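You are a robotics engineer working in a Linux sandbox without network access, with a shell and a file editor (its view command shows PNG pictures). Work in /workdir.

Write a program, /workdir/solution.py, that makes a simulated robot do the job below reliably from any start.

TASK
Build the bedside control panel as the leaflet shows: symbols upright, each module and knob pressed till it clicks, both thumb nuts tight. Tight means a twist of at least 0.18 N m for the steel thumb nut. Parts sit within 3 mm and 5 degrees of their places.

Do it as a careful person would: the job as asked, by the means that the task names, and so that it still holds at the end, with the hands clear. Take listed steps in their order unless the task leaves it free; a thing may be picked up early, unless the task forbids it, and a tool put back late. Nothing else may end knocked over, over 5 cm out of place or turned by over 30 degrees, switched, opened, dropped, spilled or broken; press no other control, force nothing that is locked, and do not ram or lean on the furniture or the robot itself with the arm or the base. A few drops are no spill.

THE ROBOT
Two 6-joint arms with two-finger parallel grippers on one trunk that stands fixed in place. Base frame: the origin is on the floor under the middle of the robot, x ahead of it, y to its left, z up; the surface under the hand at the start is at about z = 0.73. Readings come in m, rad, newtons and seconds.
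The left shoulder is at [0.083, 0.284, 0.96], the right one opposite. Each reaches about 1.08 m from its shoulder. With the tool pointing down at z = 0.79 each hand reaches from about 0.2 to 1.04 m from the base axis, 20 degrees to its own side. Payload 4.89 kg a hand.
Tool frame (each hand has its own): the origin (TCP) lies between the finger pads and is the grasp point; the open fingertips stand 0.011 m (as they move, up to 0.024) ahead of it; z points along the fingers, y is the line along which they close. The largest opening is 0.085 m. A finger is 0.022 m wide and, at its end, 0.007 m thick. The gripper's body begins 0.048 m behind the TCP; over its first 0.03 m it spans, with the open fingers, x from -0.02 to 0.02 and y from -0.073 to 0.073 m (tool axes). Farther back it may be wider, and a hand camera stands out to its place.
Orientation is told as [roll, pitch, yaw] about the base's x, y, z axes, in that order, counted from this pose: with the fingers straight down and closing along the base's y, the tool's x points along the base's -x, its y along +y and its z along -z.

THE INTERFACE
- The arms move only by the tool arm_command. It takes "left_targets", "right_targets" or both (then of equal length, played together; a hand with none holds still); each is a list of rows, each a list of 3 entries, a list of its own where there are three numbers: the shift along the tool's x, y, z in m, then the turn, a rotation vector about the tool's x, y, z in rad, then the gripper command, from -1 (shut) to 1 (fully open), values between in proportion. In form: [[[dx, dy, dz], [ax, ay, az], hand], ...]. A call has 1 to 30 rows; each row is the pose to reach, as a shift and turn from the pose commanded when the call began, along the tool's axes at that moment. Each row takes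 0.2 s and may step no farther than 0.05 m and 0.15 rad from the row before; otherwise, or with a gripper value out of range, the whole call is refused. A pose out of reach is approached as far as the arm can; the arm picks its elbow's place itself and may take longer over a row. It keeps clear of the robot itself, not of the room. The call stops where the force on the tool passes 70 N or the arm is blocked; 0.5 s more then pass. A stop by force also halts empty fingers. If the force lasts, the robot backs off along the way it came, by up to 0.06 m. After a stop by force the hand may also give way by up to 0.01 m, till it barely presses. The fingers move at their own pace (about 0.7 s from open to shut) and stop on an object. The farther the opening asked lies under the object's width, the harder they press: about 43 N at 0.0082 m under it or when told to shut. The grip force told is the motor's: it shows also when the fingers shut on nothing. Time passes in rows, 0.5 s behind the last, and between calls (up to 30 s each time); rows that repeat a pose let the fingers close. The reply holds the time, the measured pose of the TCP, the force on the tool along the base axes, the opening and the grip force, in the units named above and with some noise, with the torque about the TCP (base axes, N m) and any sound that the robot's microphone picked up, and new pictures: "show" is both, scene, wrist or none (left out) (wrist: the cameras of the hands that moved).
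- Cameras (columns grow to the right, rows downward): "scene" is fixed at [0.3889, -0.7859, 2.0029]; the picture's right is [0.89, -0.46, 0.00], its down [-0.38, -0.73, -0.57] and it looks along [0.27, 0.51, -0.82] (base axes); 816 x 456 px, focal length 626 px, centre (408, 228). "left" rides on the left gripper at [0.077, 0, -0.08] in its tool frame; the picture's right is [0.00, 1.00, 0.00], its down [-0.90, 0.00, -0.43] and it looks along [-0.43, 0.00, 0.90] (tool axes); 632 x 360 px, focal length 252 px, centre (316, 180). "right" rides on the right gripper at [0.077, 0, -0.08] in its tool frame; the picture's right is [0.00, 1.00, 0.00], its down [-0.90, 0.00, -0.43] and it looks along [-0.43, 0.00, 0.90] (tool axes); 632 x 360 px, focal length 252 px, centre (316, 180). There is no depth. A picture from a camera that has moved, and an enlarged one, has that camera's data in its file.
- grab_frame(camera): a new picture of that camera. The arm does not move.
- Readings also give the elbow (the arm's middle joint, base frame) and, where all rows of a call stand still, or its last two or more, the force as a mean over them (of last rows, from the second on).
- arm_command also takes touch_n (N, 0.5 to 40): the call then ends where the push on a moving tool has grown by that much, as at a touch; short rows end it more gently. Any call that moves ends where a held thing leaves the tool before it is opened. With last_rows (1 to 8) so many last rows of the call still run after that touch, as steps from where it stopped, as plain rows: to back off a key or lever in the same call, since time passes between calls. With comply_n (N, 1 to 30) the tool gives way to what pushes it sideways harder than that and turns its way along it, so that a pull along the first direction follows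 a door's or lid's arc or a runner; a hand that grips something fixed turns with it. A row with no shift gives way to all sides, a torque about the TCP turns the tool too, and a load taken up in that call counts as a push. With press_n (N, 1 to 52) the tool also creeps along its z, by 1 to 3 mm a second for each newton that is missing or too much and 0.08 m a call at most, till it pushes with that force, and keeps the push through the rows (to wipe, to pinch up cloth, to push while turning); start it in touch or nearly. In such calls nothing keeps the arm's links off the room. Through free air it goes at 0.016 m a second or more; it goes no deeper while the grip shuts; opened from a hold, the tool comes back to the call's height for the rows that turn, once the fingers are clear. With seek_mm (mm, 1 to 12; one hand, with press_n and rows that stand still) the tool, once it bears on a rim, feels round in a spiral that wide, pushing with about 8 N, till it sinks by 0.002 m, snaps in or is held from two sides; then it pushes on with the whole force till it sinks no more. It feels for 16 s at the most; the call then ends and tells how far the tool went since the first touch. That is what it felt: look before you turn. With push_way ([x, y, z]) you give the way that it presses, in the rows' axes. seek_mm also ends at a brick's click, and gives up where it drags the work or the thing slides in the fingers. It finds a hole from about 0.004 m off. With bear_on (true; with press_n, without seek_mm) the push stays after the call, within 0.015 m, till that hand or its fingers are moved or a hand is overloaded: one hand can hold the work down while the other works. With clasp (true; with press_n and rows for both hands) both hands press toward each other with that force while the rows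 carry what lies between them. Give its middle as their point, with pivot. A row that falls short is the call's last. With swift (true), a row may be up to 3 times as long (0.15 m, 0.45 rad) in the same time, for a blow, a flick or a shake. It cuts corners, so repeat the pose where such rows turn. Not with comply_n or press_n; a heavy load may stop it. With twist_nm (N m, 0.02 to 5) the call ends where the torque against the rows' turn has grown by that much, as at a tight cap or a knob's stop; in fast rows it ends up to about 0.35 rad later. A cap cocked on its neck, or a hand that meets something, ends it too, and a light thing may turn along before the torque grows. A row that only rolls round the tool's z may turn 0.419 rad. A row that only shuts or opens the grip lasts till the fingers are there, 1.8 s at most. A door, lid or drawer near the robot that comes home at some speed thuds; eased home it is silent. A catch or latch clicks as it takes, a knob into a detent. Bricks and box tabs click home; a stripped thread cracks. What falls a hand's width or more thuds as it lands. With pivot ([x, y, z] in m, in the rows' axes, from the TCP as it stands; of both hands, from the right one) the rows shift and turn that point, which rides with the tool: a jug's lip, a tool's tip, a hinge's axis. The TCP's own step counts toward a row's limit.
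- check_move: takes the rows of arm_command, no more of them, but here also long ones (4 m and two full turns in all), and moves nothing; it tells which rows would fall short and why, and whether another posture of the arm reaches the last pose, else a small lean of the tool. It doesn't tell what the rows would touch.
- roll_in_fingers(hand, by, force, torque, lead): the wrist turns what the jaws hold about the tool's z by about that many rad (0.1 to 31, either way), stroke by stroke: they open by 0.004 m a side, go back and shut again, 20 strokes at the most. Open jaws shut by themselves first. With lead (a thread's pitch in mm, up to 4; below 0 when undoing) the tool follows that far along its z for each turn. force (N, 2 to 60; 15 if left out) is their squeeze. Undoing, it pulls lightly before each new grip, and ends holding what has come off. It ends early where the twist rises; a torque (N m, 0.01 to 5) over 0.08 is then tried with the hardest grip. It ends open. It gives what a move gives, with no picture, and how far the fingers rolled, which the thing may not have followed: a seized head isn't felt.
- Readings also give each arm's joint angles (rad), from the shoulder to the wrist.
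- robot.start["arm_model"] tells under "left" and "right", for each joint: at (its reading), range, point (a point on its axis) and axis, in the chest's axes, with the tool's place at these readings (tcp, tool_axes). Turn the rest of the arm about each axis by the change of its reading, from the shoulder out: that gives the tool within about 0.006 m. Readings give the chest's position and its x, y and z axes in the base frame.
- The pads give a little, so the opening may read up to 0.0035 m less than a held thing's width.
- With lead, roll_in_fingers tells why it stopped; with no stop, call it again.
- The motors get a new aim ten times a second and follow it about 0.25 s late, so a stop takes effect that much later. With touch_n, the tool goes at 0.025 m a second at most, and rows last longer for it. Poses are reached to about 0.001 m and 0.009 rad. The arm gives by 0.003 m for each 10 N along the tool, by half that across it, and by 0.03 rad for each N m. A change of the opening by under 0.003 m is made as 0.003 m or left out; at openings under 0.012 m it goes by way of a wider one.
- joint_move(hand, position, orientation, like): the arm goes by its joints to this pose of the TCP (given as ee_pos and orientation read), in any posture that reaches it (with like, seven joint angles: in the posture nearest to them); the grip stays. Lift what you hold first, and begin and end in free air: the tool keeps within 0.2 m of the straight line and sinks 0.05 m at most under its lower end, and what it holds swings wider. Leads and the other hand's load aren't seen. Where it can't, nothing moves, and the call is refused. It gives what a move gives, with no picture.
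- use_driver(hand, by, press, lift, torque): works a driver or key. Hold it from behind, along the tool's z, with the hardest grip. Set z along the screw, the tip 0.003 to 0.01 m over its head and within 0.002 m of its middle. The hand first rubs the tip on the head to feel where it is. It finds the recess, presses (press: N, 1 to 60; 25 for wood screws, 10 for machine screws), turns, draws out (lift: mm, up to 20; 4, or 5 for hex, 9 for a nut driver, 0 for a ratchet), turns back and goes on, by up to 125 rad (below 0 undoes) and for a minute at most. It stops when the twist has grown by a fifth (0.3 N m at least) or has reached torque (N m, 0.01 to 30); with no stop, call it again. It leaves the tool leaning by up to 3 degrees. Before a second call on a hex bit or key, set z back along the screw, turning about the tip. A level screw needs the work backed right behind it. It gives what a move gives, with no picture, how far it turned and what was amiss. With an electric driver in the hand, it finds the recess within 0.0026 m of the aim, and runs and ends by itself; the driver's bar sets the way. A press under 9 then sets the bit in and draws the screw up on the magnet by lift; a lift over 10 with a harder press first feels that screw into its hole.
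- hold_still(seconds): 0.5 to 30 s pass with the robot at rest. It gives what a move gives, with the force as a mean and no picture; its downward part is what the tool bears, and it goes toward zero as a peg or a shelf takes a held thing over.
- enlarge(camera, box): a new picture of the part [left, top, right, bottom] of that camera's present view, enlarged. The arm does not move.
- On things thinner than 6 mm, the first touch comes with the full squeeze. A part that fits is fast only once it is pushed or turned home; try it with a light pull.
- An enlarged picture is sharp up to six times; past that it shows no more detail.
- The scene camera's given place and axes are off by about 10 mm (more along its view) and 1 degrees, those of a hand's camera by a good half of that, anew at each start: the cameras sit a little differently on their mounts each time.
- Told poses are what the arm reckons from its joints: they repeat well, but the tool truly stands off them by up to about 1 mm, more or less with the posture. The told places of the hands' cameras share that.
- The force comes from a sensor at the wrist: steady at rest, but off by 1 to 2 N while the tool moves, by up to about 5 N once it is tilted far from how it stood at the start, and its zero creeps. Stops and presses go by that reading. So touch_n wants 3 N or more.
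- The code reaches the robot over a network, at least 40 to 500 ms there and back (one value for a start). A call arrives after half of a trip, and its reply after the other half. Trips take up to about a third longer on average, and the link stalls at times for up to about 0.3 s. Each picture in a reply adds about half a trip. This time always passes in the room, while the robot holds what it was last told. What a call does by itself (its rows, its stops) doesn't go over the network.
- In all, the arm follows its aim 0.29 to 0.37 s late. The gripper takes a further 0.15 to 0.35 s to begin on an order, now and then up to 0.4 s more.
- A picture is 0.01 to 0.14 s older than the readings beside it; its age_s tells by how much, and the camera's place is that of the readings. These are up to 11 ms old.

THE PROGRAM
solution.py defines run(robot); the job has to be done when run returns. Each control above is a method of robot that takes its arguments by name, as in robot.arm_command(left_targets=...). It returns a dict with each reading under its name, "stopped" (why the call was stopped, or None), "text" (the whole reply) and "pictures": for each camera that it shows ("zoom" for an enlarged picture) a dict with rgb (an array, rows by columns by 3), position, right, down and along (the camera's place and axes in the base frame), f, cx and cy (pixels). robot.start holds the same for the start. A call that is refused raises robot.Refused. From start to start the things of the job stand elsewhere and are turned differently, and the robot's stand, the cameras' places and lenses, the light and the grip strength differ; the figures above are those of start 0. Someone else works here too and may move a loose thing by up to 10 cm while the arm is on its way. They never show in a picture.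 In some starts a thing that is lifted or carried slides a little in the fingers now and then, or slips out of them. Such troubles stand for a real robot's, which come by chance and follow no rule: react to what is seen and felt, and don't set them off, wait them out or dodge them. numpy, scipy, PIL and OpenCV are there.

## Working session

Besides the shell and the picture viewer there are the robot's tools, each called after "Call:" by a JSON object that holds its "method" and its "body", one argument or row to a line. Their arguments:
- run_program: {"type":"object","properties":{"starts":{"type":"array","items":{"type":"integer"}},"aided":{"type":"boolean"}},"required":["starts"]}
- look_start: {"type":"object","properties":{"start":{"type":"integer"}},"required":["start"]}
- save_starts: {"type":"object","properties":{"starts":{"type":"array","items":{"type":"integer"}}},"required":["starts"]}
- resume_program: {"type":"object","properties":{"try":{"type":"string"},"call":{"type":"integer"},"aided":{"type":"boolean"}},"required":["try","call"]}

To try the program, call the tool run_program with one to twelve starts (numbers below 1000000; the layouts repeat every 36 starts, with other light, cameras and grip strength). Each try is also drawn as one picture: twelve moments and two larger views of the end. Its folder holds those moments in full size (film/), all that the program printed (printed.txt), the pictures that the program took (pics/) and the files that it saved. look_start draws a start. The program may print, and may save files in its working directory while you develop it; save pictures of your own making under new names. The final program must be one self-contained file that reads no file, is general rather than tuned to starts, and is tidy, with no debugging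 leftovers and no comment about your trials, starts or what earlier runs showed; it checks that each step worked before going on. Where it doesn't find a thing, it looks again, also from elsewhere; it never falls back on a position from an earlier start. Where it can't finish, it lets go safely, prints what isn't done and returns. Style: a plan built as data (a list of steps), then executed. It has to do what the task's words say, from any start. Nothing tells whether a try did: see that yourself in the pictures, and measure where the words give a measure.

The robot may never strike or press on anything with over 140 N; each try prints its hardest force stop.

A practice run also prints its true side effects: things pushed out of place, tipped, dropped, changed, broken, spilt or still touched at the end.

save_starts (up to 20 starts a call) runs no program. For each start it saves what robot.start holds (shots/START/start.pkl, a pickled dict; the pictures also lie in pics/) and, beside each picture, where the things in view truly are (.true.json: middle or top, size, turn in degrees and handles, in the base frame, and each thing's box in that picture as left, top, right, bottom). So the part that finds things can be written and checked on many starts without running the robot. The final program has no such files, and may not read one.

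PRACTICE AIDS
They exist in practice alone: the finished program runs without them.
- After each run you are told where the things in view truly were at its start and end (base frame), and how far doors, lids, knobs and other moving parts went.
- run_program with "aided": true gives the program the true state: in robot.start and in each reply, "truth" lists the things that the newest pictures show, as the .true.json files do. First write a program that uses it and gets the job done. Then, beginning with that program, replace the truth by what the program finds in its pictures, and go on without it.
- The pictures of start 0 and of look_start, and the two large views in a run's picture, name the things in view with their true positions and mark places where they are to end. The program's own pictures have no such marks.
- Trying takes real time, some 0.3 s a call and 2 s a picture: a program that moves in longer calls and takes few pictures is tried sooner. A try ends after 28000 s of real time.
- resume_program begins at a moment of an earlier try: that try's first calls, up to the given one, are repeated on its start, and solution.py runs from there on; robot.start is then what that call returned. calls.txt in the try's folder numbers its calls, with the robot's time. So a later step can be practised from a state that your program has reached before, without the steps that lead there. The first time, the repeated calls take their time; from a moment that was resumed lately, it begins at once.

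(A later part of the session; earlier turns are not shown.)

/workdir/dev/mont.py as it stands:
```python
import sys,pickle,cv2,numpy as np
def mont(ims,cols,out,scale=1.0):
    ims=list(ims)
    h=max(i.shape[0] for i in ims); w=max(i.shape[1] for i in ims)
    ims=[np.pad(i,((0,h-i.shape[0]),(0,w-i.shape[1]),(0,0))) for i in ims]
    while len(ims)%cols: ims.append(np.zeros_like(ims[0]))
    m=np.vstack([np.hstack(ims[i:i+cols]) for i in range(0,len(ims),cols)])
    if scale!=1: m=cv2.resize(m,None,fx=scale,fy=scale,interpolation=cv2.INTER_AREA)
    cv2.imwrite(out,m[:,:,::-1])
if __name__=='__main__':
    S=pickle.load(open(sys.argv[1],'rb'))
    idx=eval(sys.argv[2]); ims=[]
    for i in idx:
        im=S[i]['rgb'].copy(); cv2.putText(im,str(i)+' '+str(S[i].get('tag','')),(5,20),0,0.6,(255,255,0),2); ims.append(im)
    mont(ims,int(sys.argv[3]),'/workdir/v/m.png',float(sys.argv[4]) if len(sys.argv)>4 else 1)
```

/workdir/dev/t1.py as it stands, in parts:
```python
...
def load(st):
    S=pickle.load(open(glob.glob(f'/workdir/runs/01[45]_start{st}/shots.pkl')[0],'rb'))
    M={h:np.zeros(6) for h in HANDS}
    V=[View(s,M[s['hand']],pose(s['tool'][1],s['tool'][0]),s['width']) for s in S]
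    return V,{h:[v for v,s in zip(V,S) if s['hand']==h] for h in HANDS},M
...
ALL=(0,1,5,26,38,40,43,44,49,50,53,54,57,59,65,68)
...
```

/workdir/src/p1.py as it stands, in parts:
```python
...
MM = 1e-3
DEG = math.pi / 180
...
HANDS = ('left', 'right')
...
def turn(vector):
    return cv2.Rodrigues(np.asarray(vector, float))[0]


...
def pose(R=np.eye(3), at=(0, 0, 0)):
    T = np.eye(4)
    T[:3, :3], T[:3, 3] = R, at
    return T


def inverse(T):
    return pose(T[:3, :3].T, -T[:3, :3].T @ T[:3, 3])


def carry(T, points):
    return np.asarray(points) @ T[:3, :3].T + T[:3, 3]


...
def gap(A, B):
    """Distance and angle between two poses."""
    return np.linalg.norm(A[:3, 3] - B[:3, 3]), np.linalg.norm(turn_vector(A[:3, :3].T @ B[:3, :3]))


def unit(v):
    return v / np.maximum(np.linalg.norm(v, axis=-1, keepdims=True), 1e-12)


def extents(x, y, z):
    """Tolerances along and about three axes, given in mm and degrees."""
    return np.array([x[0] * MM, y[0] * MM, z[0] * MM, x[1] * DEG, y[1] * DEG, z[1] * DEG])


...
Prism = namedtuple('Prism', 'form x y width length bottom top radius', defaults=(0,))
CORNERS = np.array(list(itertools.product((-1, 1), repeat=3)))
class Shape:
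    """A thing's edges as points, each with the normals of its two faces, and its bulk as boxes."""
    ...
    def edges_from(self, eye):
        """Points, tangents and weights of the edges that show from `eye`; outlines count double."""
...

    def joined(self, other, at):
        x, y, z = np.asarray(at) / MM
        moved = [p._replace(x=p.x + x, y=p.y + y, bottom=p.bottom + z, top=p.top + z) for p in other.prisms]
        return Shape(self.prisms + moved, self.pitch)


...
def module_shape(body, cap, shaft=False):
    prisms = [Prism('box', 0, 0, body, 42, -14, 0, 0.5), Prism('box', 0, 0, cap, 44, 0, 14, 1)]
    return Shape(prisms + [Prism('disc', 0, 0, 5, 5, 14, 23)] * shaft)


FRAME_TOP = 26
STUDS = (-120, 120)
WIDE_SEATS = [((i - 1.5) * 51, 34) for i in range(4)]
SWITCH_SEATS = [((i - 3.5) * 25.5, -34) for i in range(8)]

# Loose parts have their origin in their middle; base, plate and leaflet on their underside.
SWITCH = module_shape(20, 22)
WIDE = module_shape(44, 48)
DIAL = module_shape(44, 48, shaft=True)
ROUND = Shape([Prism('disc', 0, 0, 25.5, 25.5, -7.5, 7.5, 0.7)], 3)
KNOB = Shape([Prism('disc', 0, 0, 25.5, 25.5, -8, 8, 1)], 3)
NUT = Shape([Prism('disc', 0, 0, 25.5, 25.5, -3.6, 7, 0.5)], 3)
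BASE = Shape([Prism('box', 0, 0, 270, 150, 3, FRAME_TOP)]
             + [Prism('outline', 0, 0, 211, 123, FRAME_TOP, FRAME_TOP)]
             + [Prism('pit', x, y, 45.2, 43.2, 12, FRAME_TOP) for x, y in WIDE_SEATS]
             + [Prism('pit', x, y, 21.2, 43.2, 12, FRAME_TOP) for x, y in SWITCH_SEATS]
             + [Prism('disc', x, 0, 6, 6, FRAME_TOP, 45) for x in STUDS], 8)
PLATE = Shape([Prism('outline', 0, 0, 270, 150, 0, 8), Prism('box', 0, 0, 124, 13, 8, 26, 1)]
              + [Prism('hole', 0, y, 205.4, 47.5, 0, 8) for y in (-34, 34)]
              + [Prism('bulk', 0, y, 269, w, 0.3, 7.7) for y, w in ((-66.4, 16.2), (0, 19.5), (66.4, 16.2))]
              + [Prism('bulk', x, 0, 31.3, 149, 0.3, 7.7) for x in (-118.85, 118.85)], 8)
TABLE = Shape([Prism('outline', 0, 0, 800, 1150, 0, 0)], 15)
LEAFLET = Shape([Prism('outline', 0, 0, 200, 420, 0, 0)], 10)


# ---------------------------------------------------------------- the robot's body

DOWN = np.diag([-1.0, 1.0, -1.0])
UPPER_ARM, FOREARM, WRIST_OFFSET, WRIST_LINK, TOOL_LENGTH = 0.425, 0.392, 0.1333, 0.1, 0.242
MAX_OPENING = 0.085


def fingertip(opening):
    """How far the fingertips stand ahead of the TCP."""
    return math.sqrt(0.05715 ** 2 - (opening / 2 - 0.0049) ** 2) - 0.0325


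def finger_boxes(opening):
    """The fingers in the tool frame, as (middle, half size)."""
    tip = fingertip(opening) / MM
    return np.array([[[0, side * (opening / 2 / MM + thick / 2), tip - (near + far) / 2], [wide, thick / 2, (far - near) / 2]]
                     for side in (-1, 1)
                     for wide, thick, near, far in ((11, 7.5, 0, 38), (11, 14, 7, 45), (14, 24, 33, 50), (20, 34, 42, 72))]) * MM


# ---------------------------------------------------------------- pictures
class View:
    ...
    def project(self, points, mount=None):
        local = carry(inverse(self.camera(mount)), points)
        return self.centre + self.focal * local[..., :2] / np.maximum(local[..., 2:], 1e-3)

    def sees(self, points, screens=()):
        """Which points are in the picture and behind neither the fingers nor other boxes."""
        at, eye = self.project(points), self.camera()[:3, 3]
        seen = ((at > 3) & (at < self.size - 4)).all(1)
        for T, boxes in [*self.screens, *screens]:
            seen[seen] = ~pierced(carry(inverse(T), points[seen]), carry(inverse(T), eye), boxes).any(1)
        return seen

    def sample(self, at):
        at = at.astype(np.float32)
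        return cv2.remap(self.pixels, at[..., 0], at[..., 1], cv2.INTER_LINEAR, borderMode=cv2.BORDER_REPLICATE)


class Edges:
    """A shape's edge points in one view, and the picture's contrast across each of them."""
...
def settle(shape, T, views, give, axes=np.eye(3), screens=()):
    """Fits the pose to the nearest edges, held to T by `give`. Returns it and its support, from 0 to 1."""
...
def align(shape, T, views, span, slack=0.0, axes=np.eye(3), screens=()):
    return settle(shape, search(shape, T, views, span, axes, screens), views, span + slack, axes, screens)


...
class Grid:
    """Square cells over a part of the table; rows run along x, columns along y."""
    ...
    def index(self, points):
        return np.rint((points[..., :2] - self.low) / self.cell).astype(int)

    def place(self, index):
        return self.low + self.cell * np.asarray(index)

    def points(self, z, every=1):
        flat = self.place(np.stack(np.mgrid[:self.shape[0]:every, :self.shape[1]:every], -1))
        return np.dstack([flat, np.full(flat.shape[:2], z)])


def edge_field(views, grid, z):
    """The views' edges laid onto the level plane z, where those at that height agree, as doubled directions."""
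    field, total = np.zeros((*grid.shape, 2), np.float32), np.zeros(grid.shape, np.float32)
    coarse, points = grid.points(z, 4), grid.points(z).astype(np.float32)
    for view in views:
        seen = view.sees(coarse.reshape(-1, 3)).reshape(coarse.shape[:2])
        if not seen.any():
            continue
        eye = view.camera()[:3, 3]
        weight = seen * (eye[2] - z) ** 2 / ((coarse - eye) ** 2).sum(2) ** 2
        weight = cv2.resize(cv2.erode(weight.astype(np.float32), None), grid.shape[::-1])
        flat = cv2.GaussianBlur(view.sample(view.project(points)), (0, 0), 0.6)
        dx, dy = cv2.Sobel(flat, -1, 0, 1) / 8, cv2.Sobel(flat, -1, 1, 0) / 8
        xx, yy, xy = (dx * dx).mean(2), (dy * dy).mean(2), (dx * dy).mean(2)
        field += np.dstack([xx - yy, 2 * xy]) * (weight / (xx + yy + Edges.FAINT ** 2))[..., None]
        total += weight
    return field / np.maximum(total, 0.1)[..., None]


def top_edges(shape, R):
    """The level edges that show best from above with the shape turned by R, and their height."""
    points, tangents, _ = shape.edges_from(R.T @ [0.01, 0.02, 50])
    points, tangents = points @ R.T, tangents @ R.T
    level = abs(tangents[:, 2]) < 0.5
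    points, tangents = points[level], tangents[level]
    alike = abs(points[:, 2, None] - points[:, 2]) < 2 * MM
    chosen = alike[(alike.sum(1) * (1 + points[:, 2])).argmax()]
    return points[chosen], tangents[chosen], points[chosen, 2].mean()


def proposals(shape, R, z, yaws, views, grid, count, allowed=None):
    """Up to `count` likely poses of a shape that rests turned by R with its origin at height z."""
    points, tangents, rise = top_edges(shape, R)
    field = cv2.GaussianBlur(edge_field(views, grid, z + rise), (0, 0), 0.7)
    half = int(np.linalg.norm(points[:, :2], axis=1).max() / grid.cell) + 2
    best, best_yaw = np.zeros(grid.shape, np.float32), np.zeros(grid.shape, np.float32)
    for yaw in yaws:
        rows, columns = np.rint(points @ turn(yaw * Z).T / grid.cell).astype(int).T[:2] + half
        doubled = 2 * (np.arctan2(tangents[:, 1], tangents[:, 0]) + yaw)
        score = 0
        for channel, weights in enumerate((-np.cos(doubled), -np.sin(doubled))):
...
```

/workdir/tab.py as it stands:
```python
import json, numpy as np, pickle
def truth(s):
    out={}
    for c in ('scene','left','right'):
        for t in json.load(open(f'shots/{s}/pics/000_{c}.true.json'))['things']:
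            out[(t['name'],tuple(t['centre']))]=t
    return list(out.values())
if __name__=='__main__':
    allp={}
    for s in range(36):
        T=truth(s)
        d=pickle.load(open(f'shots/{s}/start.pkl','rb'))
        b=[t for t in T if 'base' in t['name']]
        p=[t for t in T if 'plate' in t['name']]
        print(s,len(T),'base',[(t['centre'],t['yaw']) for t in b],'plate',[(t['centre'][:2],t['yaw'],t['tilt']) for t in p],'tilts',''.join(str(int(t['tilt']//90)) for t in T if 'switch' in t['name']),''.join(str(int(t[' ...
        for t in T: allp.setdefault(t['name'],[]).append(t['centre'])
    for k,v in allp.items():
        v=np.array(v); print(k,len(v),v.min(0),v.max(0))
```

```bash
cd /workdir; python3 - <<'EOF'
import pickle,numpy as np,re,collections
O=pickle.load(open('runs/016_start65/chk.pkl','rb'))
c=collections.Counter(re.sub(r'[-\d.]+','#',o[4])[:160] for o in O)
for k,v in c.most_common(8): print(v,repr(k))
good=c.most_common(1)[0][0]
ok=[o for o in O if re.sub(r'[-\d.]+','#',o[4])[:160]==good]
Q=np.array([o[3][0] for o in ok]); print(Q.min(0).round(2),Q.max(0).round(2),max(o[3][1] for o in ok))
for o in O:
    if re.sub(r'[-\d.]+','#',o[4])[:160]!=good: print(o[0][:2].round(2),o[1],round(o[2],1),o[3][0].round(2),round(o[3][1],3),re.sub(r'\s+',' ',o[4])[:130])
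EOF
```

```text
312 'every row is in reach'
7 "left hand would fall short: row # (row #: the arm would meet the robot's body; short by # m and # rad; another posture of the arm reaches the last pose)"
7 "left hand would fall short: row # (row #: the arm would meet the robot's body; short by # m and # rad; no clear posture reaches the last pose from here; it does"
3 'left hand would fall short: row # (row #: the arm would meet the other arm; short by # m and # rad; no clear posture reaches the last pose from here; it does wi'
1 "left hand would fall short: row #, # (row #: the arm would meet the robot's body; short by # m and # rad; another posture of the arm reaches the last pose)"
[-1.    0.15  0.    0.15  0.85  0.62 -2.97] [1.08 1.59 0.   2.73 4.32 2.52 2.99] 0.8147372154469424
[ 0.35 -0.11] 0.8 0.9 [1.11 0.83 0.   1.54 1.97 2.28 2.14] 0.586 left hand would fall short: row 4 (row 4: the arm would meet the other arm; short by 0.013 m and 0.035 rad; no clear posture reach
[0.41 0.24] 0.95 2.7 [-0.21  1.43  0.    2.76  5.04  1.08  2.75] 0.157 left hand would fall short: row 4 (row 4: the arm would meet the robot's body; short by 0.061 m and 0.646 rad; another posture of 
[0.43 0.41] 0.5 -0.4 [-0.65  0.5   0.    2.83  3.59  1.14 -1.02] 0.131 left hand would fall short: row 4 (row 4: the arm would meet the robot's body; short by 0.021 m and 0.052 rad; no clear posture re
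[0.33 0.27] 0.5 2.1 [-0.4   0.51  0.    2.98  3.58  1.08  1.76] 0.073 left hand would fall short: row 4 (row 4: the arm would meet the robot's body; short by 0.059 m and 0.384 rad; another posture of 
[0.33 0.24] 0.8 -1.5 [-0.53  0.34  0.    2.84  2.75  0.87 -2.18] 0.128 left hand would fall short: row 4 (row 4: the arm would meet the robot's body; short by 0.028 m and 0.14 rad; no clear posture rea
[0.39 0.34] 0.8 -0.6 [-0.88  1.71  0.    3.05  4.86  0.78 -1.43] 0.051 left hand would fall short: row 3, 4 (row 3: the arm would meet the robot's body; short by 0.01 m and 0.035 rad; another posture o
[0.34 0.35] 0.95 -2.4 [ 0.43  1.09  0.    2.75  4.31  2.44 -2.14] 0.161 left hand would fall short: row 4 (row 4: the arm would meet the robot's body; short by 0.031 m and 0.262 rad; no clear posture re
[0.33 0.35] 0.8 0.7 [0.3  1.08 0.   2.84 4.42 2.22 0.83] 0.128 left hand would fall short: row 4 (row 4: the arm would meet the robot's body; short by 0.069 m and 0.227 rad; no clear posture re
[0.37 0.19] 0.95 -0.3 [ 0.28  1.31  0.    2.71  4.96  1.54 -0.02] 0.178 left hand would fall short: row 4 (row 4: the arm would meet the robot's body; short by 0.066 m and 0.192 rad; no clear posture re
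[0.36 0.32] 0.95 -2.8 [ 0.26  1.39  0.    2.76  5.    2.06 -2.75] 0.16 left hand would fall short: row 4 (row 4: the arm would meet the robot's body; short by 0.078 m and 0.768 rad; another posture of 
[ 0.34 -0.06] 0.95 -2.2 [ 1.12  0.81  0.    1.62  1.85  2.38 -0.84] 0.565 left hand would fall short: row 4 (row 4: the arm would meet the other arm; short by 0.01 m and 0.052 rad; no clear posture reache
[0.34 0.33] 0.8 2.1 [-1.05  0.35  0.    3.    2.85  0.91  0.85] 0.067 left hand would fall short: row 4 (row 4: the arm would meet the robot's body; short by 0.078 m and 0.524 rad; another posture of 
[0.36 0.17] 0.95 -1.2 [-0.32  1.    0.    2.87  3.9   0.62 -1.52] 0.116 left hand would fall short: row 4 (row 4: the arm would meet the robot's body; short by 0.061 m and 0.262 rad; another posture of 
[0.42 0.35] 0.8 0.4 [0.06 1.02 0.   2.73 4.49 1.91 0.35] 0.17 left hand would fall short: row 4 (row 4: the arm would meet the robot's body; short by 0.019 m and 0.07 rad; no clear posture rea
[0.43 0.44] 0.95 2.5 [-1.11  0.67  0.    2.83  3.24  0.65  1.25] 0.13 left hand would fall short: row 4 (row 4: the arm would meet the robot's body; short by 0.035 m and 0.349 rad; no clear posture re
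[0.37 0.26] 0.5 -0.6 [-0.19  0.69  0.    2.91  3.97  1.23 -0.71] 0.101 left hand would fall short: row 4 (row 4: the arm would meet the robot's body; short by 0.05 m and 0.14 rad; another posture of th
[0.39 0.27] 0.95 2.0 [-0.7   0.69  0.    2.87  3.26  0.65  1.2 ] 0.114 left hand would fall short: row 4 (row 4: the arm would meet the robot's body; short by 0.035 m and 0.279 rad; another posture of 
[ 0.34 -0.1 ] 0.95 -2.7 [ 1.19  0.82  0.    1.84  2.65  2.52 -1.56] 0.496 left hand would fall short: row 4 (row 4: the arm would meet the other arm; short by 0.008 m and 0.052 rad; no clear posture reach
```

```bash
cd /workdir; python3 - <<'EOF'
s=open('src/p1.py').read()
# shapes: rest height
s=s.replace('''    def joined(self, other, at):''','''    def corners(self):
        """The eight corners of each box."""
        return self.boxes[:, :1] + CORNERS * self.boxes[:, 1:]

    def joined(self, other, at):''')
a=s.index('# Loose parts have their origin'); b=s.index("# ---------------------------------------------------------------- the robot's body")
s=s[:a]+'''# Loose parts have their origin in their middle; base, plate and leaflet on their underside.
SWITCH = module_shape(20, 22)
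WIDE = module_shape(44, 48)
DIAL = module_shape(44, 48, shaft=True)
KNOB = Shape([Prism('disc', 0, 0, 25.5, 25.5, -8, 8, 1)], 3)
NUT = Shape([Prism('disc', 0, 0, 25.5, 25.5, -3.6, 7, 0.5)], 3)
BASE = Shape([Prism('box', 0, 0, 270, 150, 3, FRAME_TOP)]
             + [Prism('outline', 0, 0, 211, 123, FRAME_TOP, FRAME_TOP)]
             + [Prism('pit', x, y, 45.2, 43.2, 12, FRAME_TOP) for x, y in WIDE_SEATS]
             + [Prism('pit', x, y, 21.2, 43.2, 12, FRAME_TOP) for x, y in SWITCH_SEATS]
             + [Prism('disc', x, 0, 6, 6, FRAME_TOP, 45) for x in STUDS], 8)
PLATE = Shape([Prism('outline', 0, 0, 270, 150, 0, 8), Prism('box', 0, 0, 124, 13, 8, 26, 1)]
              + [Prism('hole', 0, y, 205.4, 47.5, 0, 8) for y in (-34, 34)]
              + [Prism('bulk', 0, y, 269, w, 0.3, 7.7) for y, w in ((-66.4, 16.2), (0, 19.5), (66.4, 16.2))]
              + [Prism('bulk', x, 0, 31.3, 149, 0.3, 7.7) for x in (-118.85, 118.85)], 8)
TABLE = Shape([Prism('outline', 0, 0, 800, 1150, 0, 0)], 15)
LEAFLET = Shape([Prism('outline', 0, 0, 200, 420, 0, 0)]
                + [Prism('bulk', 7 * k, 0, 210 - 14 * k, 430, 27 * k + 1, 27 * k + 28) for k in range(10)], 10)
SHEET = Shape([Prism('outline', 0, 0, 297, 420, 0, 0)], 8)
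SHEET_ON_LEAFLET = pose(turn(-61 * DEG * Y), (-0.028, 0, 0.130))


class Sort:
    """What like parts share (mm): half size, the fingertips' height on the part when it is fitted,
    and how far above its seat it can first meet a rim."""

    def __init__(self, shape, half, tips, rim):
        self.shape, self.half, self.tips, self.rim = shape, np.array(half) * MM, tips * MM, rim * MM
        self.round = half[0] == half[1]

    def rested(self, T, floor):
        return pose(T[:3, :3], [*T[:2, 3], floor + abs(T[2, :3]) @ self.half])


SWITCHES, WIDES, DIALS = Sort(SWITCH, (11, 22, 14), 3, 14), Sort(WIDE, (24, 22, 14), 3, 14), Sort(DIAL, (24, 22, 14), 3, 14)
KNOBS, NUTS = Sort(KNOB, (12.75, 12.75, 8), -4, 8), Sort(NUT, (12.75, 12.75, 7), -4.8, 11)
PLATES = Sort(PLATE, (135, 6.5, 0), 11, 19)


class Kind:
    """A part by name: its colour as a share of the table's, and what is printed on its face.

    A stroke is (points in mm, width, ink), the symbol's top toward +y. Width 0 fills the polygon, and
    a word as width is written into the box between the points. Ink is 1 for light, -1 for dark.
    """
    DOTS_PER_MM = 8

    def __init__(self, name, sort, colour, strokes=(), turns=(0,)):
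        self.name, self.sort, self.colour, self.turns = name, sort, np.log(colour), turns
        self.ink = None
        if strokes:
            self.ink = np.zeros((48 * self.DOTS_PER_MM,) * 2, np.float32)
            for points, width, ink in strokes:
                self._draw(np.rint(self._dots(np.array(points, float))).astype(np.int32), width, ink)
            self.ink = cv2.GaussianBlur(self.ink, (0, 0), 0.7 * self.DOTS_PER_MM)

    def _dots(self, mm):
        return (mm * [1, -1] + 24) * self.DOTS_PER_MM

    def _draw(self, dots, width, ink):
        if isinstance(width, str):
            word = cv2.putText(np.zeros((60, 240), np.uint8), width, (8, 48), cv2.FONT_HERSHEY_SIMPLEX, 1.5, 1, 6)
            x, y, w, h = cv2.boundingRect(word)
            (left, top), (right, bottom) = dots.min(0), dots.max(0)
            self.ink[top:bottom, left:right] = ink * cv2.resize(word[y:y + h, x:x + w].astype(float), (right - left, bottom - top))
        elif width:
            cv2.polylines(self.ink, [np.vstack([dots[:1], dots])], False, ink, round(width * self.DOTS_PER_MM))
        else:
            cv2.fillPoly(self.ink, [dots], ink)

    def ink_at(self, points):
        columns, rows = self._dots(points[:, :2] / MM).astype(int).T
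        return self.ink[rows, columns]


def dial_dots(sizes, ink):
    return [([17.6 * (turn((210 - 30 * i) * DEG * Z) @ X)[:2]], size, ink) for i, size in enumerate(sizes)]


def rectangle(x, y, width, height, ink):
    return [(x + a * width / 2, y + b * height / 2) for a, b in ((-1, -1), (1, -1), (1, 1), (-1, 1))], 0, ink


BLACK = np.log([0.35, 0.35, 0.36])
READING = Kind('reading lamp switch', SWITCHES, (1.43, 1.40, 1.40), [
    ([(-2.8, 14.5), (2.8, 14.5), (5.7, 7.7), (-5.7, 7.7)], 0, -1), ([(0, 8), (0, 3)], 1.6, -1),
    rectangle(0, 2, 7.2, 1.5, -1), ([(-7.5, -12), (7.5, -8)], 'READ', -1)])
CEILING = Kind('ceiling light switch', SWITCHES, (0.87, 0.89, 0.93), [
    rectangle(0, 13.2, 13, 1.6, 1), ([(-4.2, 12), (4.2, 12), (2.8, 8), (-2.8, 8)], 0, 1),
    *[([(3 * k, 6.2), (5 * k, 2)], 1.3, 1) for k in (-1, 0, 1)], ([(-7.5, -12), (7.5, -8)], 'ROOM', 1)])
MASTER = Kind('master switch', SWITCHES, (0.40, 0.40, 0.43), [
    ([(0, 7.3)], 12.4, 1), ([(0, 7.3)], 9.6, 0), ([(0, 10), (0, 14)], 5, 0), ([(0, 7.5), (0, 14.5)], 1.5, 1),
    ([(-7.5, -13), (7.5, -7.5)], 'ALL', 1)])
NIGHT = Kind('night light switch', SWITCHES, (0.42, 0.55, 0.84), [
    ([(0, 8)], 13, 1), ([(3.5, 10.5)], 11, 0), ([(-7.5, -12), (7.5, -8)], 'NIGHT', 1)])
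PRIVACY = Kind('privacy switch', SWITCHES, (0.99, 0.38, 0.38), [
    ([(0, 8)], 13.3, 1), ([(0, 8)], 10.3, 0), rectangle(0, 8, 8, 2.4, 1), ([(-7.5, -12), (7.5, -8)], 'QUIET', 1)])
MAID = Kind('maid call switch', SWITCHES, (0.41, 0.71, 0.52), [
    ([(-5.5, 6.5), (-1.3, 2.7), (6.3, 13)], 2, 1), ([(-7.5, -13), (7.5, -7.5)], 'TIDY', 1)])
THERMOSTAT = Kind('thermostat module', DIALS, (1.31, 1.22, 1.07), [
    *dial_dots([2.9] * 9, -1), ([(-8, -19), (8, -15)], 'TEMP', -1)])
FAN = Kind('fan speed module', DIALS, (0.89, 0.90, 0.95), [
    *dial_dots(np.linspace(1.5, 4.2, 9), 1), ([(-6.5, -19.5), (6.5, -15)], 'FAN', 1)])
SOCKET = Kind('socket module', WIDES, (1.38, 1.35, 1.35), [
    *[([(x, 0)], 5.3, -1) for x in (-9.5, 9.5)], *[rectangle(0, y, 4, 4, -0.4) for y in (-17, 17)]], turns=(0, 180))
CHARGER = Kind('charger module', WIDES, (0.35, 0.36, 0.38), [
    *[rectangle(0, y, *size) for y in (10.5, -1.5) for size in ((14.5, 6.5, 0.6), (12.5, 4.5, 0), (11, 2, 1))],
    ([(-6.5, -16.5), (6.5, -10)], '5 V', 1)])
GOLD_KNOB = Kind('thermostat knob', KNOBS, (1.15, 0.96, 0.51), turns=range(0, 360, 30))
BLACK_KNOB = Kind('fan speed knob', KNOBS, (0.34, 0.34, 0.35), turns=range(0, 360, 30))
THUMB_NUT = Kind('steel thumb nut', NUTS, (1.06, 1.06, 1.09), [([(0, 0)], 6.5, -1)], turns=range(0, 360, 30))
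FACE_PLATE = Kind('face plate', PLATES, (1.3, 1.1, 0.5), turns=(0, 180))
SMALL_KINDS = (READING, CEILING, MASTER, NIGHT, PRIVACY, MAID, THERMOSTAT, FAN, SOCKET, CHARGER,
               GOLD_KNOB, BLACK_KNOB, THUMB_NUT)


'''+s[b:]
a=s.index('def edge_field(')
s=s[:a]+'''def edge_field(views, grid, z):
    """The views' edges laid onto the level plane z, where those at that height agree, as doubled directions."""
    field, total = np.zeros((*grid.shape, 2), np.float32), np.zeros(grid.shape, np.float32)
    coarse = grid.points(z, 4)
    for view in views:
        camera = view.camera()
        weight = (camera[2, 3] - z) ** 2 / ((coarse - camera[:3, 3]) ** 2).sum(2) ** 2
        usable = weight > 0.05 * weight.max()
        usable[usable] = view.sees(coarse[usable])
        weight = cv2.erode((weight * usable).astype(np.float32), None)
        if not weight.any():
            continue
        left, top, width, height = cv2.boundingRect((weight > 0).astype(np.uint8))
        window = np.s_[4 * top:4 * (top + height), 4 * left:4 * (left + width)]
        size = total[window].shape[::-1]
        weight = cv2.resize(weight[top:top + height, left:left + width], size)
        lens = np.array([[view.focal, 0, view.centre[0]], [0, view.focal, view.centre[1]], [0, 0, 1]])
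        plane = np.column_stack([Y * grid.cell, X * grid.cell, coarse[top, left] - camera[:3, 3]])
        flat = cv2.warpPerspective(view.pixels, lens @ camera[:3, :3].T @ plane, size,
                                   flags=cv2.INTER_LINEAR | cv2.WARP_INVERSE_MAP, borderMode=cv2.BORDER_REPLICATE)
        flat = cv2.GaussianBlur(flat, (0, 0), 0.6)
        dx, dy = cv2.Sobel(flat, -1, 0, 1, scale=1 / 8), cv2.Sobel(flat, -1, 1, 0, scale=1 / 8)
        xx, yy, xy = (np.einsum('ijk,ijk->ij', a, b) / 3 for a, b in ((dx, dx), (dy, dy), (dx, dy)))
        field[window] += np.dstack([xx - yy, 2 * xy]) * (weight / (xx + yy + Edges.FAINT ** 2))[..., None]
        total[window] += weight
    return cv2.GaussianBlur(field / np.maximum(total, 0.1)[..., None], (0, 0), 0.7)


class Scan:
    """How well the top edges of a shape that rests at `rest` match the views, cell by cell, at the best yaw."""

    def __init__(self, shape, rest, yaws, views, grid):
        self.shape, self.rest, self.grid = shape, rest, grid
        R = rest[:3, :3]
        points, tangents, _ = shape.edges_from(R.T @ [0.01, 0.02, 50])
        points, tangents = points @ R.T, tangents @ R.T
        alike = (abs(points[:, 2, None] - points[:, 2]) < 2 * MM) & (abs(tangents[:, 2]) < 0.5)
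        top = alike[(alike.sum(1) * (1 + points[:, 2])).argmax()]
        points, tangents = points[top], tangents[top]
        field = cv2.split(edge_field(views, grid, rest[2, 3] + points[:, 2].mean()))
        half = int(np.linalg.norm(points[:, :2], axis=1).max() / grid.cell) + 2
        self.score, self.yaw = np.zeros(grid.shape, np.float32), np.zeros(grid.shape, np.float32)
        for yaw in np.radians(yaws):
            cells = tuple(np.rint(points @ turn(yaw * Z).T / grid.cell).astype(int).T[:2] + half)
            doubled = 2 * (np.arctan2(tangents[:, 1], tangents[:, 0]) + yaw)
            score = 0
            for channel, weights in zip(field, (-np.cos(doubled), -np.sin(doubled))):
                kernel = np.zeros((2 * half + 1,) * 2, np.float32)
                np.add.at(kernel, cells, weights / len(points))
                score = score + cv2.filter2D(channel, -1, kernel, borderType=cv2.BORDER_CONSTANT)
            self.yaw[score > self.score] = yaw
            self.score = np.maximum(self.score, score)

    def best(self, allowed=True):
        """The best score among the allowed cells, and the pose that has it."""
        score = self.score * allowed
        peak = np.unravel_index(score.argmax(), score.shape)
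        return score[peak], pose(turn(self.yaw[peak] * Z) @ self.rest[:3, :3], [*self.grid.place(peak), self.rest[2, 3]])


def nearest_views(views, T, count=4):
    seeing = [v for v in views if v.sees(T[None, :3, 3])[0]]
    return sorted(seeing, key=lambda v: np.linalg.norm(v.told[:3, 3] - T[:3, 3]) / v.focal)[:count]


def table_colour(view, T, floor):
    ring = np.array([[*(T[:2, 3] + r * (turn(a * DEG * Z) @ X)[:2]), floor] for a in range(0, 360, 10) for r in (0.04, 0.05, 0.07)])
    ring = ring[view.sees(ring)]
    if len(ring) < 8:
        return None
    colours = view.sample(view.project(ring)[None])[0] + 1
    level = colours.sum(1)
    return colours[abs(level / np.sort(level)[len(level) * 2 // 3] - 1) < 0.12].mean(0)


def top_colours(shape, T, views, tables):
    """For each uppermost face: whether it is a module's black body, and its colour against the table's."""
    up = np.rint(T[2, :3])
    boxes = shape.boxes[:2]
    levels = boxes[:, 0] @ up + boxes[:, 1] @ abs(up)
    spread = np.array(list(itertools.product(np.linspace(-0.7, 0.7, 6), repeat=3))) * (1 - abs(up)) + up
    found = []
    for i in np.flatnonzero(levels > levels.max() - 2 * MM):
        points = carry(T, boxes[i, 0] + np.unique(spread, axis=0) * boxes[i, 1])
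        seen = [(v, table, points[v.sees(points)]) for v, table in zip(views, tables) if table is not None]
        colours = [np.median(v.sample(v.project(p)[None])[0] + 1, 0) / table for v, table, p in seen if len(p) > 5]
        if colours:
            found.append((i < len(boxes) - 1, np.median(np.log(colours), 0)))
    return found


def colour_misfit(seen, expected):
    off = seen - expected
    return math.hypot(off.mean() / 0.12, np.linalg.norm(off - off.mean()) / 0.06)


def print_match(kind, T, views):
    """How well the part's face shows this kind's print, from -1 to 1; None if no view shows the face."""
    half = kind.sort.half
    reach = half[0] * 0.68 if kind.sort.round else half[0] - 2 * MM
    x, y = np.mgrid[-reach:reach:0.6 * MM, -20 * MM:20 * MM:0.6 * MM].reshape(2, -1)
    wanted = abs(y) < reach if kind.sort.round else np.hypot(x, y) > (12 * MM if kind.sort is DIALS else -1)
    face = np.column_stack([x, y, np.full(len(x), half[2])])[wanted]
    points = carry(T, face)
    sharpness = [v.focal * (T[:3, 2] @ ray) / (ray @ ray) for v in views for ray in [v.told[:3, 3] - points[0]]]
    for i in np.argsort(sharpness)[::-1]:
        seen = views[i].sees(points)
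        if sharpness[i] > 400 and seen.mean() > 0.7 and T[:3, 2] @ unit(views[i].told[:3, 3] - points[0]) > 0.35:
            shade = views[i].sample(views[i].project(points[seen])[None])[0].mean(1)
            return float(unit(shade - shade.mean()) @ unit(kind.ink_at(face[seen]) - kind.ink_at(face[seen]).mean()))
    return None


class Part:
    """A loose part: where it lies, and how badly each kind that it could be fits its looks."""
    FLIPS = [np.diag([*signs, 1.0]) for signs in ((1, 1, 1), (-1, -1, 1), (1, -1, -1), (-1, 1, -1))]

    def __init__(self, kind, T):
        self.kind, self.T, self.misfit = kind, T, {kind: 0.0}
        self.support, self.legible = 1.0, False

    @property
    def sort(self):
        return self.kind.sort

    @property
    def shape(self):
        return self.kind.sort.shape

    def read(self, views, floor):
        """Decides from colours, print and outline what the part is and which way round it lies."""
        kinds = [k for k in SMALL_KINDS if k.sort.half[0] == self.sort.half[0]]
        tables = [table_colour(v, self.T, floor) for v in views]
        give = extents((2, 0.1), (2, 0.1), (0.3, 0.1 if self.sort.round and abs(self.T[2, 2]) > 0.5 else 4))
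        readings = []
        for sort, flip in itertools.product(dict.fromkeys(k.sort for k in kinds), self.FLIPS):
            T = sort.rested(self.T @ flip, floor)
            if T[2, 2] < -0.5 and sort.round or flip is self.FLIPS[1] and sort.round:
                continue
            T, support = settle(sort.shape, T, views, give)
            colours = top_colours(sort.shape, T, views, tables)
            for kind in (k for k in kinds if k.sort is sort):
                match = print_match(kind, T, views) if kind.ink is not None else None
                misfit = sum(colour_misfit(c, BLACK if is_body else kind.colour) for is_body, c in colours)
                misfit += 15 * (1 - support) + (0 if match is None else 10 * (0.3 - match))
                readings.append((misfit, kind, T, support, kind.ink is None or (match or 0) > 0.4))
        self.misfit = {kind: min(r[0] for r in readings if r[1] is kind) for kind in kinds}
        _, self.kind, self.T, self.support, self.legible = min(readings, key=lambda r: r[0])


# The ways in which parts come to rest: a kind that stands for its like, its tilt, and the yaws to try.
LYING, ON_END = turn(-90 * DEG * Y), turn(90 * DEG * X)
USUAL_RESTS = [(MASTER, LYING, 180), (MASTER, np.eye(3), 180), (SOCKET, np.eye(3), 180), (BLACK_KNOB, np.eye(3), 1)]
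ODD_RESTS = [(MASTER, ON_END, 180), (SOCKET, LYING, 180), (SOCKET, ON_END, 180), (BLACK_KNOB, LYING, 180)]


def find_parts(views, grid, allowed, floor, rests):
    """The small parts that the views show on the allowed cells."""
    scans = [Scan(kind.sort.shape, kind.sort.rested(pose(R), floor), range(0, yaws, 10), views, grid) for kind, R, yaws in rests]
    allowed, parts = allowed.astype(np.uint8), []
    for _ in range(40):
        score, T = max((scan.best(allowed) for scan in scans), key=lambda found: found[0])
        if score < 0.3:
            break
        centre = tuple(int(i) for i in grid.index(T[:3, 3])[::-1])
        around = cv2.circle(np.zeros_like(allowed), centre, int(16 * MM / grid.cell), 1, -1) & allowed
        near, tried = nearest_views(views, T), []
        for scan, (kind, _, yaws) in zip(scans, rests):
            rival, T = scan.best(around)
            if rival > 0.6 * score:
                T, support = align(scan.shape, T, near, extents((3, 0), (3, 0), (0, 8 * (yaws > 1))))
                tried.append((support + 0.1 * rival + kind.sort.half[0], support, kind, T))
        _, support, kind, T = max(tried, key=lambda t: t[0])
        if support > 0.55:
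            part = Part(kind, T)
            part.read(near, floor)
            if part.support > 0.6 and min(part.misfit.values()) < 16:
                parts.append(part)
                cv2.fillConvexPoly(allowed, grid.outline(carry(part.T, CORNERS * (part.sort.half + 10 * MM))), 0)
        cv2.circle(allowed, centre, int(8 * MM / grid.cell), 0, -1)
    return parts
'''
s=s.replace('''    def points(self, z, every=1):''','''    def outline(self, points):
        """The points' convex outline, as OpenCV draws it."""
        return cv2.convexHull(self.index(points)[:, ::-1].astype(np.int32))

    def points(self, z, every=1):''')
open('src/p1.py','w').write(s)
EOF
cat > dev/t3.py <<'EOF'
from t1 import *
C=pickle.load(open('dev/cal.pkl','rb'))
def setup(st):
    V,H,M=load(st); B,told,MM_,ta,Ts=C[st]
    for v,t in zip(V,told): v.told=t
    for h in HANDS: M[h][:]=MM_[h]
    return V,B,ta,Ts
def tru(st):
    return [t for t in truth(st%36) if 'base' not in t['name'] and 'plate' not in t['name']]
if __name__=='__main__':
  for st in ALL:
    if st in (57,68): continue
    V,B,ta,Ts=setup(st); z=B[2,3]; t=time.time()
    g=Grid((0.25,-0.7),(1.15,0.4),2.5*MM)
    ok=(abs(carry(inverse(B),g.points(z))[...,:2])>[.15,.09]).any(2)
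    P=Scan(PLATE,pose(at=(0,0,z)),range(0,180,2),V,g).best(ok)[1]; P,ps=align(PLATE,P,V,extents((5,0),(5,0),(0,2)))
    g=Grid(ta[:2,3]-[.37,.545],ta[:2,3]+[.37,.545],1.5*MM); pts=g.points(z)
    ok=np.ones(g.shape,bool)
    for T,half in ((B,(.14,.08)),(P,(.14,.08)),(Ts@inverse(pose(turn(-63.6*DEG*Y),(0,0,.133))),(.14,.22))): ok&=(abs(carry(inverse(T),pts)[...,:2])>half).any(2)
    parts=find_parts(V,g,ok,z,USUAL_RESTS+(ODD_RESTS if len(sys.argv)>1 else []))
    tr=tru(st); off=B[:2,3]-[x['centre'][:2] for x in truth(st%36) if 'base' in x['name']][0]
    L=[];mx=0;mg=99;ms=1
    for p in parts:
        d=[np.linalg.norm(p.T[:2,3]-off-x['centre'][:2]) for x in tr]; i=int(np.argmin(d)); m=sorted(p.misfit.values())
        if d[i]>.012:
            if p.kind is not THUMB_NUT: L.append('EXTRA %s %s %.2f %.1f'%(p.kind.name,p.T[:2,3].round(2),p.support,m[0]))
            continue
        Rt=turn(tr[i]['yaw']*DEG*Z)@(LYING if tr[i]['tilt']>45 else np.eye(3))
        a=np.degrees(min(gap(pose(Rt@turn(k*DEG*Z)),p.T)[1] for k in p.kind.turns))
        mx=max(mx,m[0]);mg=min(mg,m[1]-m[0]);ms=min(ms,p.support)
        if p.kind.name!=tr[i]['name'] or a>16: L.append('%s as %s ang %.0f zdir %.0f'%(tr[i]['name'],p.kind.name,a,np.degrees(np.arccos(np.clip(Rt[:,2]@p.T[:3,2],-1,1)))))
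    print(st,len(parts),'%.1fs'%(time.time()-t),'worst misfit %.1f margin %.1f sup %.2f'%(mx,mg,ms),[l for l in L if 'zdir 0' not in l or 'module' in l or l.split(' as ')[0]!=l.split(' as ')[-1].split(' ang')[0]],sum('zdir 0' in l for l in L))
EOF
python3 dev/t3.py
```

```text
0 16 7.0s worst misfit 4.4 margin 2.6 sup 0.86 [] 0
1 13 6.6s worst misfit 8.7 margin 3.1 sup 0.84 [] 0
5 15 7.1s worst misfit 5.6 margin 3.4 sup 0.80 [] 0
26 15 7.9s worst misfit 4.6 margin 1.9 sup 0.89 ['master switch as master switch ang 179 zdir 179'] 0
38 15 7.3s worst misfit 5.0 margin 3.4 sup 0.77 ['socket module as reading lamp switch ang 91 zdir 0'] 1
40 12 7.2s worst misfit 8.3 margin 3.6 sup 0.75 [] 0
43 16 7.9s worst misfit 5.3 margin 3.9 sup 0.78 [] 0
44 15 8.4s worst misfit 4.6 margin 3.4 sup 0.81 [] 0
49 16 7.5s worst misfit 4.2 margin 2.7 sup 0.82 [] 0
50 14 6.9s worst misfit 3.9 margin 3.6 sup 0.83 [] 0
53 14 8.0s worst misfit 5.2 margin 2.9 sup 0.78 [] 0
54 15 7.2s worst misfit 6.3 margin 3.6 sup 0.84 [] 0
59 14 7.0s worst misfit 7.3 margin 2.7 sup 0.69 ['fan speed module as ceiling light switch ang 2 zdir 0'] 1
65 16 8.0s worst misfit 7.6 margin 2.0 sup 0.88 [] 0
```

```bash
cd /workdir; python3 - <<'EOF'
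s=open('src/p1.py').read()
a=s.index("        near, tried = nearest_views(views, T), []"); b=s.index("        cv2.circle(allowed, centre, int(8 * MM")
s=s[:a]+'''        near, tried = nearest_views(views, T), []
        for scan, (kind, _, yaws) in zip(scans, rests):
            rival, T = scan.best(around)
            if rival > 0.55 * score:
                T, support = align(scan.shape, T, near, extents((3, 0), (3, 0), (0, 8 * (yaws > 1))))
                if support > 0.5:
                    tried.append(Part(kind, T))
                    tried[-1].read(near, floor)
        part = min(tried, key=lambda p: p.misfit[p.kind], default=None)
        if part and part.support > 0.6 and part.misfit[part.kind] < 14:
            parts.append(part)
            cv2.fillConvexPoly(allowed, grid.outline(carry(part.T, CORNERS * (part.sort.half + 14 * MM))), 0)
'''+s[b:]
s=s.replace("for _ in range(40):\n        score, T","for _ in range(80):\n        score, T")
open('src/p1.py','w').write(s)
t=open('dev/t3.py').read()
t=t.replace("(Ts@inverse(pose(turn(-63.6*DEG*Y),(0,0,.133))),(.14,.22))","(Ts@inverse(pose(turn(-63.6*DEG*Y),(-.034,0,.133))),(.11,.22))")
t=t.replace("    print(st,len(parts)","    L+=['MISS '+x['name']+str(x['centre']) for x in tr if min(np.linalg.norm(p.T[:2,3]-off-x['centre'][:2]) for p in parts)>.012]\n    print(st,len(parts)")
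open('dev/t3.py','w').write(t)
EOF
python3 dev/t3.py odd
```

```text
0 12 10.8s worst misfit 4.4 margin 2.6 sup 0.90 ['MISS master switch[0.737, 0.268, 0.741]', 'MISS charger module[0.731, 0.347, 0.744]', 'MISS fan speed module[0.873, 0.079, 0.748]'] 0
1 14 11.2s worst misfit 8.7 margin 3.1 sup 0.84 ['MISS fan speed module[0.996, 0.237, 0.748]'] 0
5 14 10.4s worst misfit 5.6 margin 3.4 sup 0.80 ['MISS master switch[0.749, 0.246, 0.741]', 'MISS fan speed module[0.863, 0.19, 0.748]'] 0
26 17 11.2s worst misfit 4.4 margin 1.9 sup 0.89 ['EXTRA fan speed knob [0.96 0.45] 0.61 11.1', 'EXTRA master switch [0.61 0.36] 0.61 11.9', 'MISS master switch[0.619, 0.37, 0.741]'] 0
38 16 10.9s worst misfit 8.0 margin 1.1 sup 0.71 ['fan speed module as ceiling light switch ang 92 zdir 0'] 1
40 16 10.6s worst misfit 8.9 margin 1.2 sup 0.66 ['EXTRA master switch [0.78 0.32] 0.67 10.2', 'fan speed module as ceiling light switch ang 91 zdir 0', 'MISS master switch[0.799, 0.323, 0.741]'] 1
43 15 10.1s worst misfit 6.6 margin 3.9 sup 0.80 ['MISS fan speed module[0.849, 0.052, 0.748]'] 0
44 16 10.6s worst misfit 4.6 margin 3.4 sup 0.81 [] 0
49 15 9.7s worst misfit 4.2 margin 2.7 sup 0.82 ['MISS fan speed module[0.732, 0.138, 0.748]'] 0
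50 16 11.1s worst misfit 3.7 margin 3.6 sup 0.72 [] 0
53 13 10.1s worst misfit 5.2 margin 2.9 sup 0.80 ['MISS master switch[0.881, 0.274, 0.741]', 'MISS privacy switch[0.802, 0.124, 0.744]', 'MISS fan speed module[0.89, -0.075, 0.748]'] 0
54 16 11.7s worst misfit 6.3 margin 3.6 sup 0.84 [] 0
59 15 11.2s worst misfit 4.8 margin 2.7 sup 0.84 ['MISS fan speed module[0.843, -0.058, 0.748]'] 0
65 15 12.2s worst misfit 7.6 margin 2.0 sup 0.89 ['MISS fan speed module[1.014, 0.321, 0.748]'] 0
```

```bash
cd /workdir; cat > dev/t5.py <<'EOF'
from t3 import *
ims=[]
for st in (0,53):
    V,B,ta,Ts=setup(st); z=B[2,3]
    g=Grid(ta[:2,3]-[.37,.545],ta[:2,3]+[.37,.545],1.5*MM)
    f=edge_field(V,g,z+.028); m=np.hypot(f[...,0],f[...,1]); h=(np.arctan2(f[...,1],f[...,0])/np.pi*90+90)
    ims.append(cv2.cvtColor(np.dstack([h,m*0+200,m*255]).astype(np.uint8),cv2.COLOR_HSV2RGB)[::-1,::-1])
    sc=[Scan(k.sort.shape,k.sort.rested(pose(R),z),range(0,y,10),V,g).score for k,R,y in USUAL_RESTS[:3]]
    ims.append((np.dstack(sc)*400).clip(0,255).astype(np.uint8)[::-1,::-1])
mont(ims,2,'v/m.png')
EOF
python3 dev/t5.py
```

```text
(no output)
```

View /workdir/v/m.png

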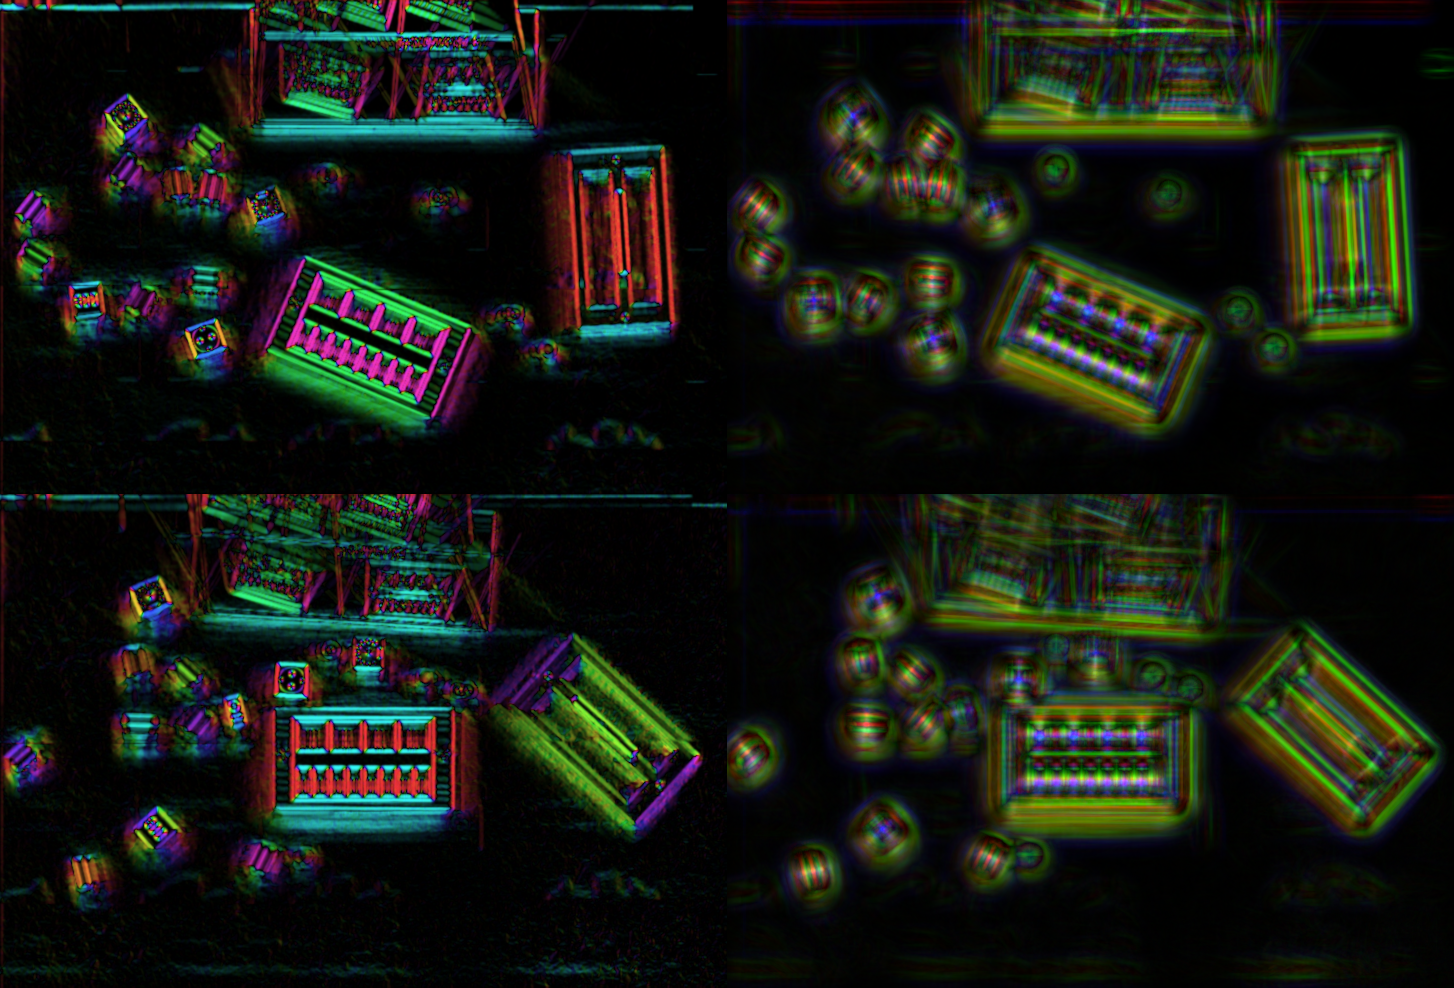

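```bash
cd /workdir; python3 - <<'EOF'
s=open('src/p1.py').read()
a=s.index("        for yaw in np.radians(yaws):"); b=s.index("            self.yaw[score > self.score] = yaw")
s=s[:a]+'''        along_x = abs(tangents[:, 0]) > abs(tangents[:, 1])

        def match(points, tangents, yaw):
            cells = tuple(np.rint(points @ turn(yaw * Z).T / grid.cell).astype(int).T[:2] + half)
            doubled = 2 * (np.arctan2(tangents[:, 1], tangents[:, 0]) + yaw)
            total = 0
            for channel, weights in zip(field, (-np.cos(doubled), -np.sin(doubled))):
                kernel = np.zeros((2 * half + 1,) * 2, np.float32)
                np.add.at(kernel, cells, weights / len(points))
                total = total + cv2.filter2D(channel, -1, kernel, borderType=cv2.BORDER_CONSTANT)
            return np.maximum(total, 0)

        for yaw in np.radians(yaws):
            score = np.sqrt(match(points[along_x], tangents[along_x], yaw) * match(points[~along_x], tangents[~along_x], yaw))
'''+s[b:]
s=s.replace("if score < 0.3:","if score < 0.28:")
open('src/p1.py','w').write(s)
EOF
sed -i 's/\[.37,.545\],1.5\*MM/[.37,.545],1.8*MM/' dev/t3.py; python3 dev/t3.py; python3 dev/t3.py odd
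```

```text
0 16 7.8s worst misfit 4.4 margin 2.6 sup 0.86 [] 0
1 16 7.2s worst misfit 8.7 margin 3.1 sup 0.79 [] 0
5 16 7.3s worst misfit 5.6 margin 3.4 sup 0.80 [] 0
26 16 7.2s worst misfit 4.5 margin 1.9 sup 0.89 ['master switch as master switch ang 179 zdir 179'] 0
38 16 7.8s worst misfit 3.2 margin 3.4 sup 0.84 [] 0
40 16 7.7s worst misfit 8.3 margin 2.1 sup 0.74 [] 0
43 16 7.5s worst misfit 5.4 margin 3.9 sup 0.78 [] 0
44 16 7.3s worst misfit 4.6 margin 3.4 sup 0.81 [] 0
49 16 6.7s worst misfit 4.1 margin 2.7 sup 0.82 [] 0
50 16 6.4s worst misfit 4.0 margin 3.6 sup 0.73 [] 0
53 16 7.3s worst misfit 5.1 margin 2.9 sup 0.78 [] 0
54 16 6.3s worst misfit 6.3 margin 3.6 sup 0.84 [] 0
59 16 6.9s worst misfit 4.8 margin 2.6 sup 0.80 [] 0
65 16 7.2s worst misfit 7.6 margin 2.0 sup 0.88 [] 0
0 16 10.0s worst misfit 4.4 margin 2.6 sup 0.86 [] 0
1 16 9.6s worst misfit 8.7 margin 3.1 sup 0.79 [] 0
5 16 10.5s worst misfit 5.6 margin 3.4 sup 0.80 [] 0
26 16 10.7s worst misfit 4.5 margin 1.9 sup 0.89 ['master switch as master switch ang 179 zdir 179'] 0
38 16 10.4s worst misfit 3.2 margin 3.4 sup 0.84 [] 0
40 16 10.2s worst misfit 8.3 margin 2.1 sup 0.74 [] 0
43 16 10.1s worst misfit 5.4 margin 3.9 sup 0.78 [] 0
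44 16 10.7s worst misfit 4.6 margin 3.4 sup 0.81 [] 0
49 16 9.6s worst misfit 4.1 margin 2.7 sup 0.82 [] 0
50 16 9.2s worst misfit 4.0 margin 3.6 sup 0.73 [] 0
53 16 9.8s worst misfit 5.1 margin 2.9 sup 0.78 [] 0
54 16 9.1s worst misfit 6.3 margin 3.6 sup 0.84 [] 0
59 16 10.4s worst misfit 4.8 margin 2.6 sup 0.80 [] 0
65 16 12.2s worst misfit 7.6 margin 2.0 sup 0.88 [] 0
```

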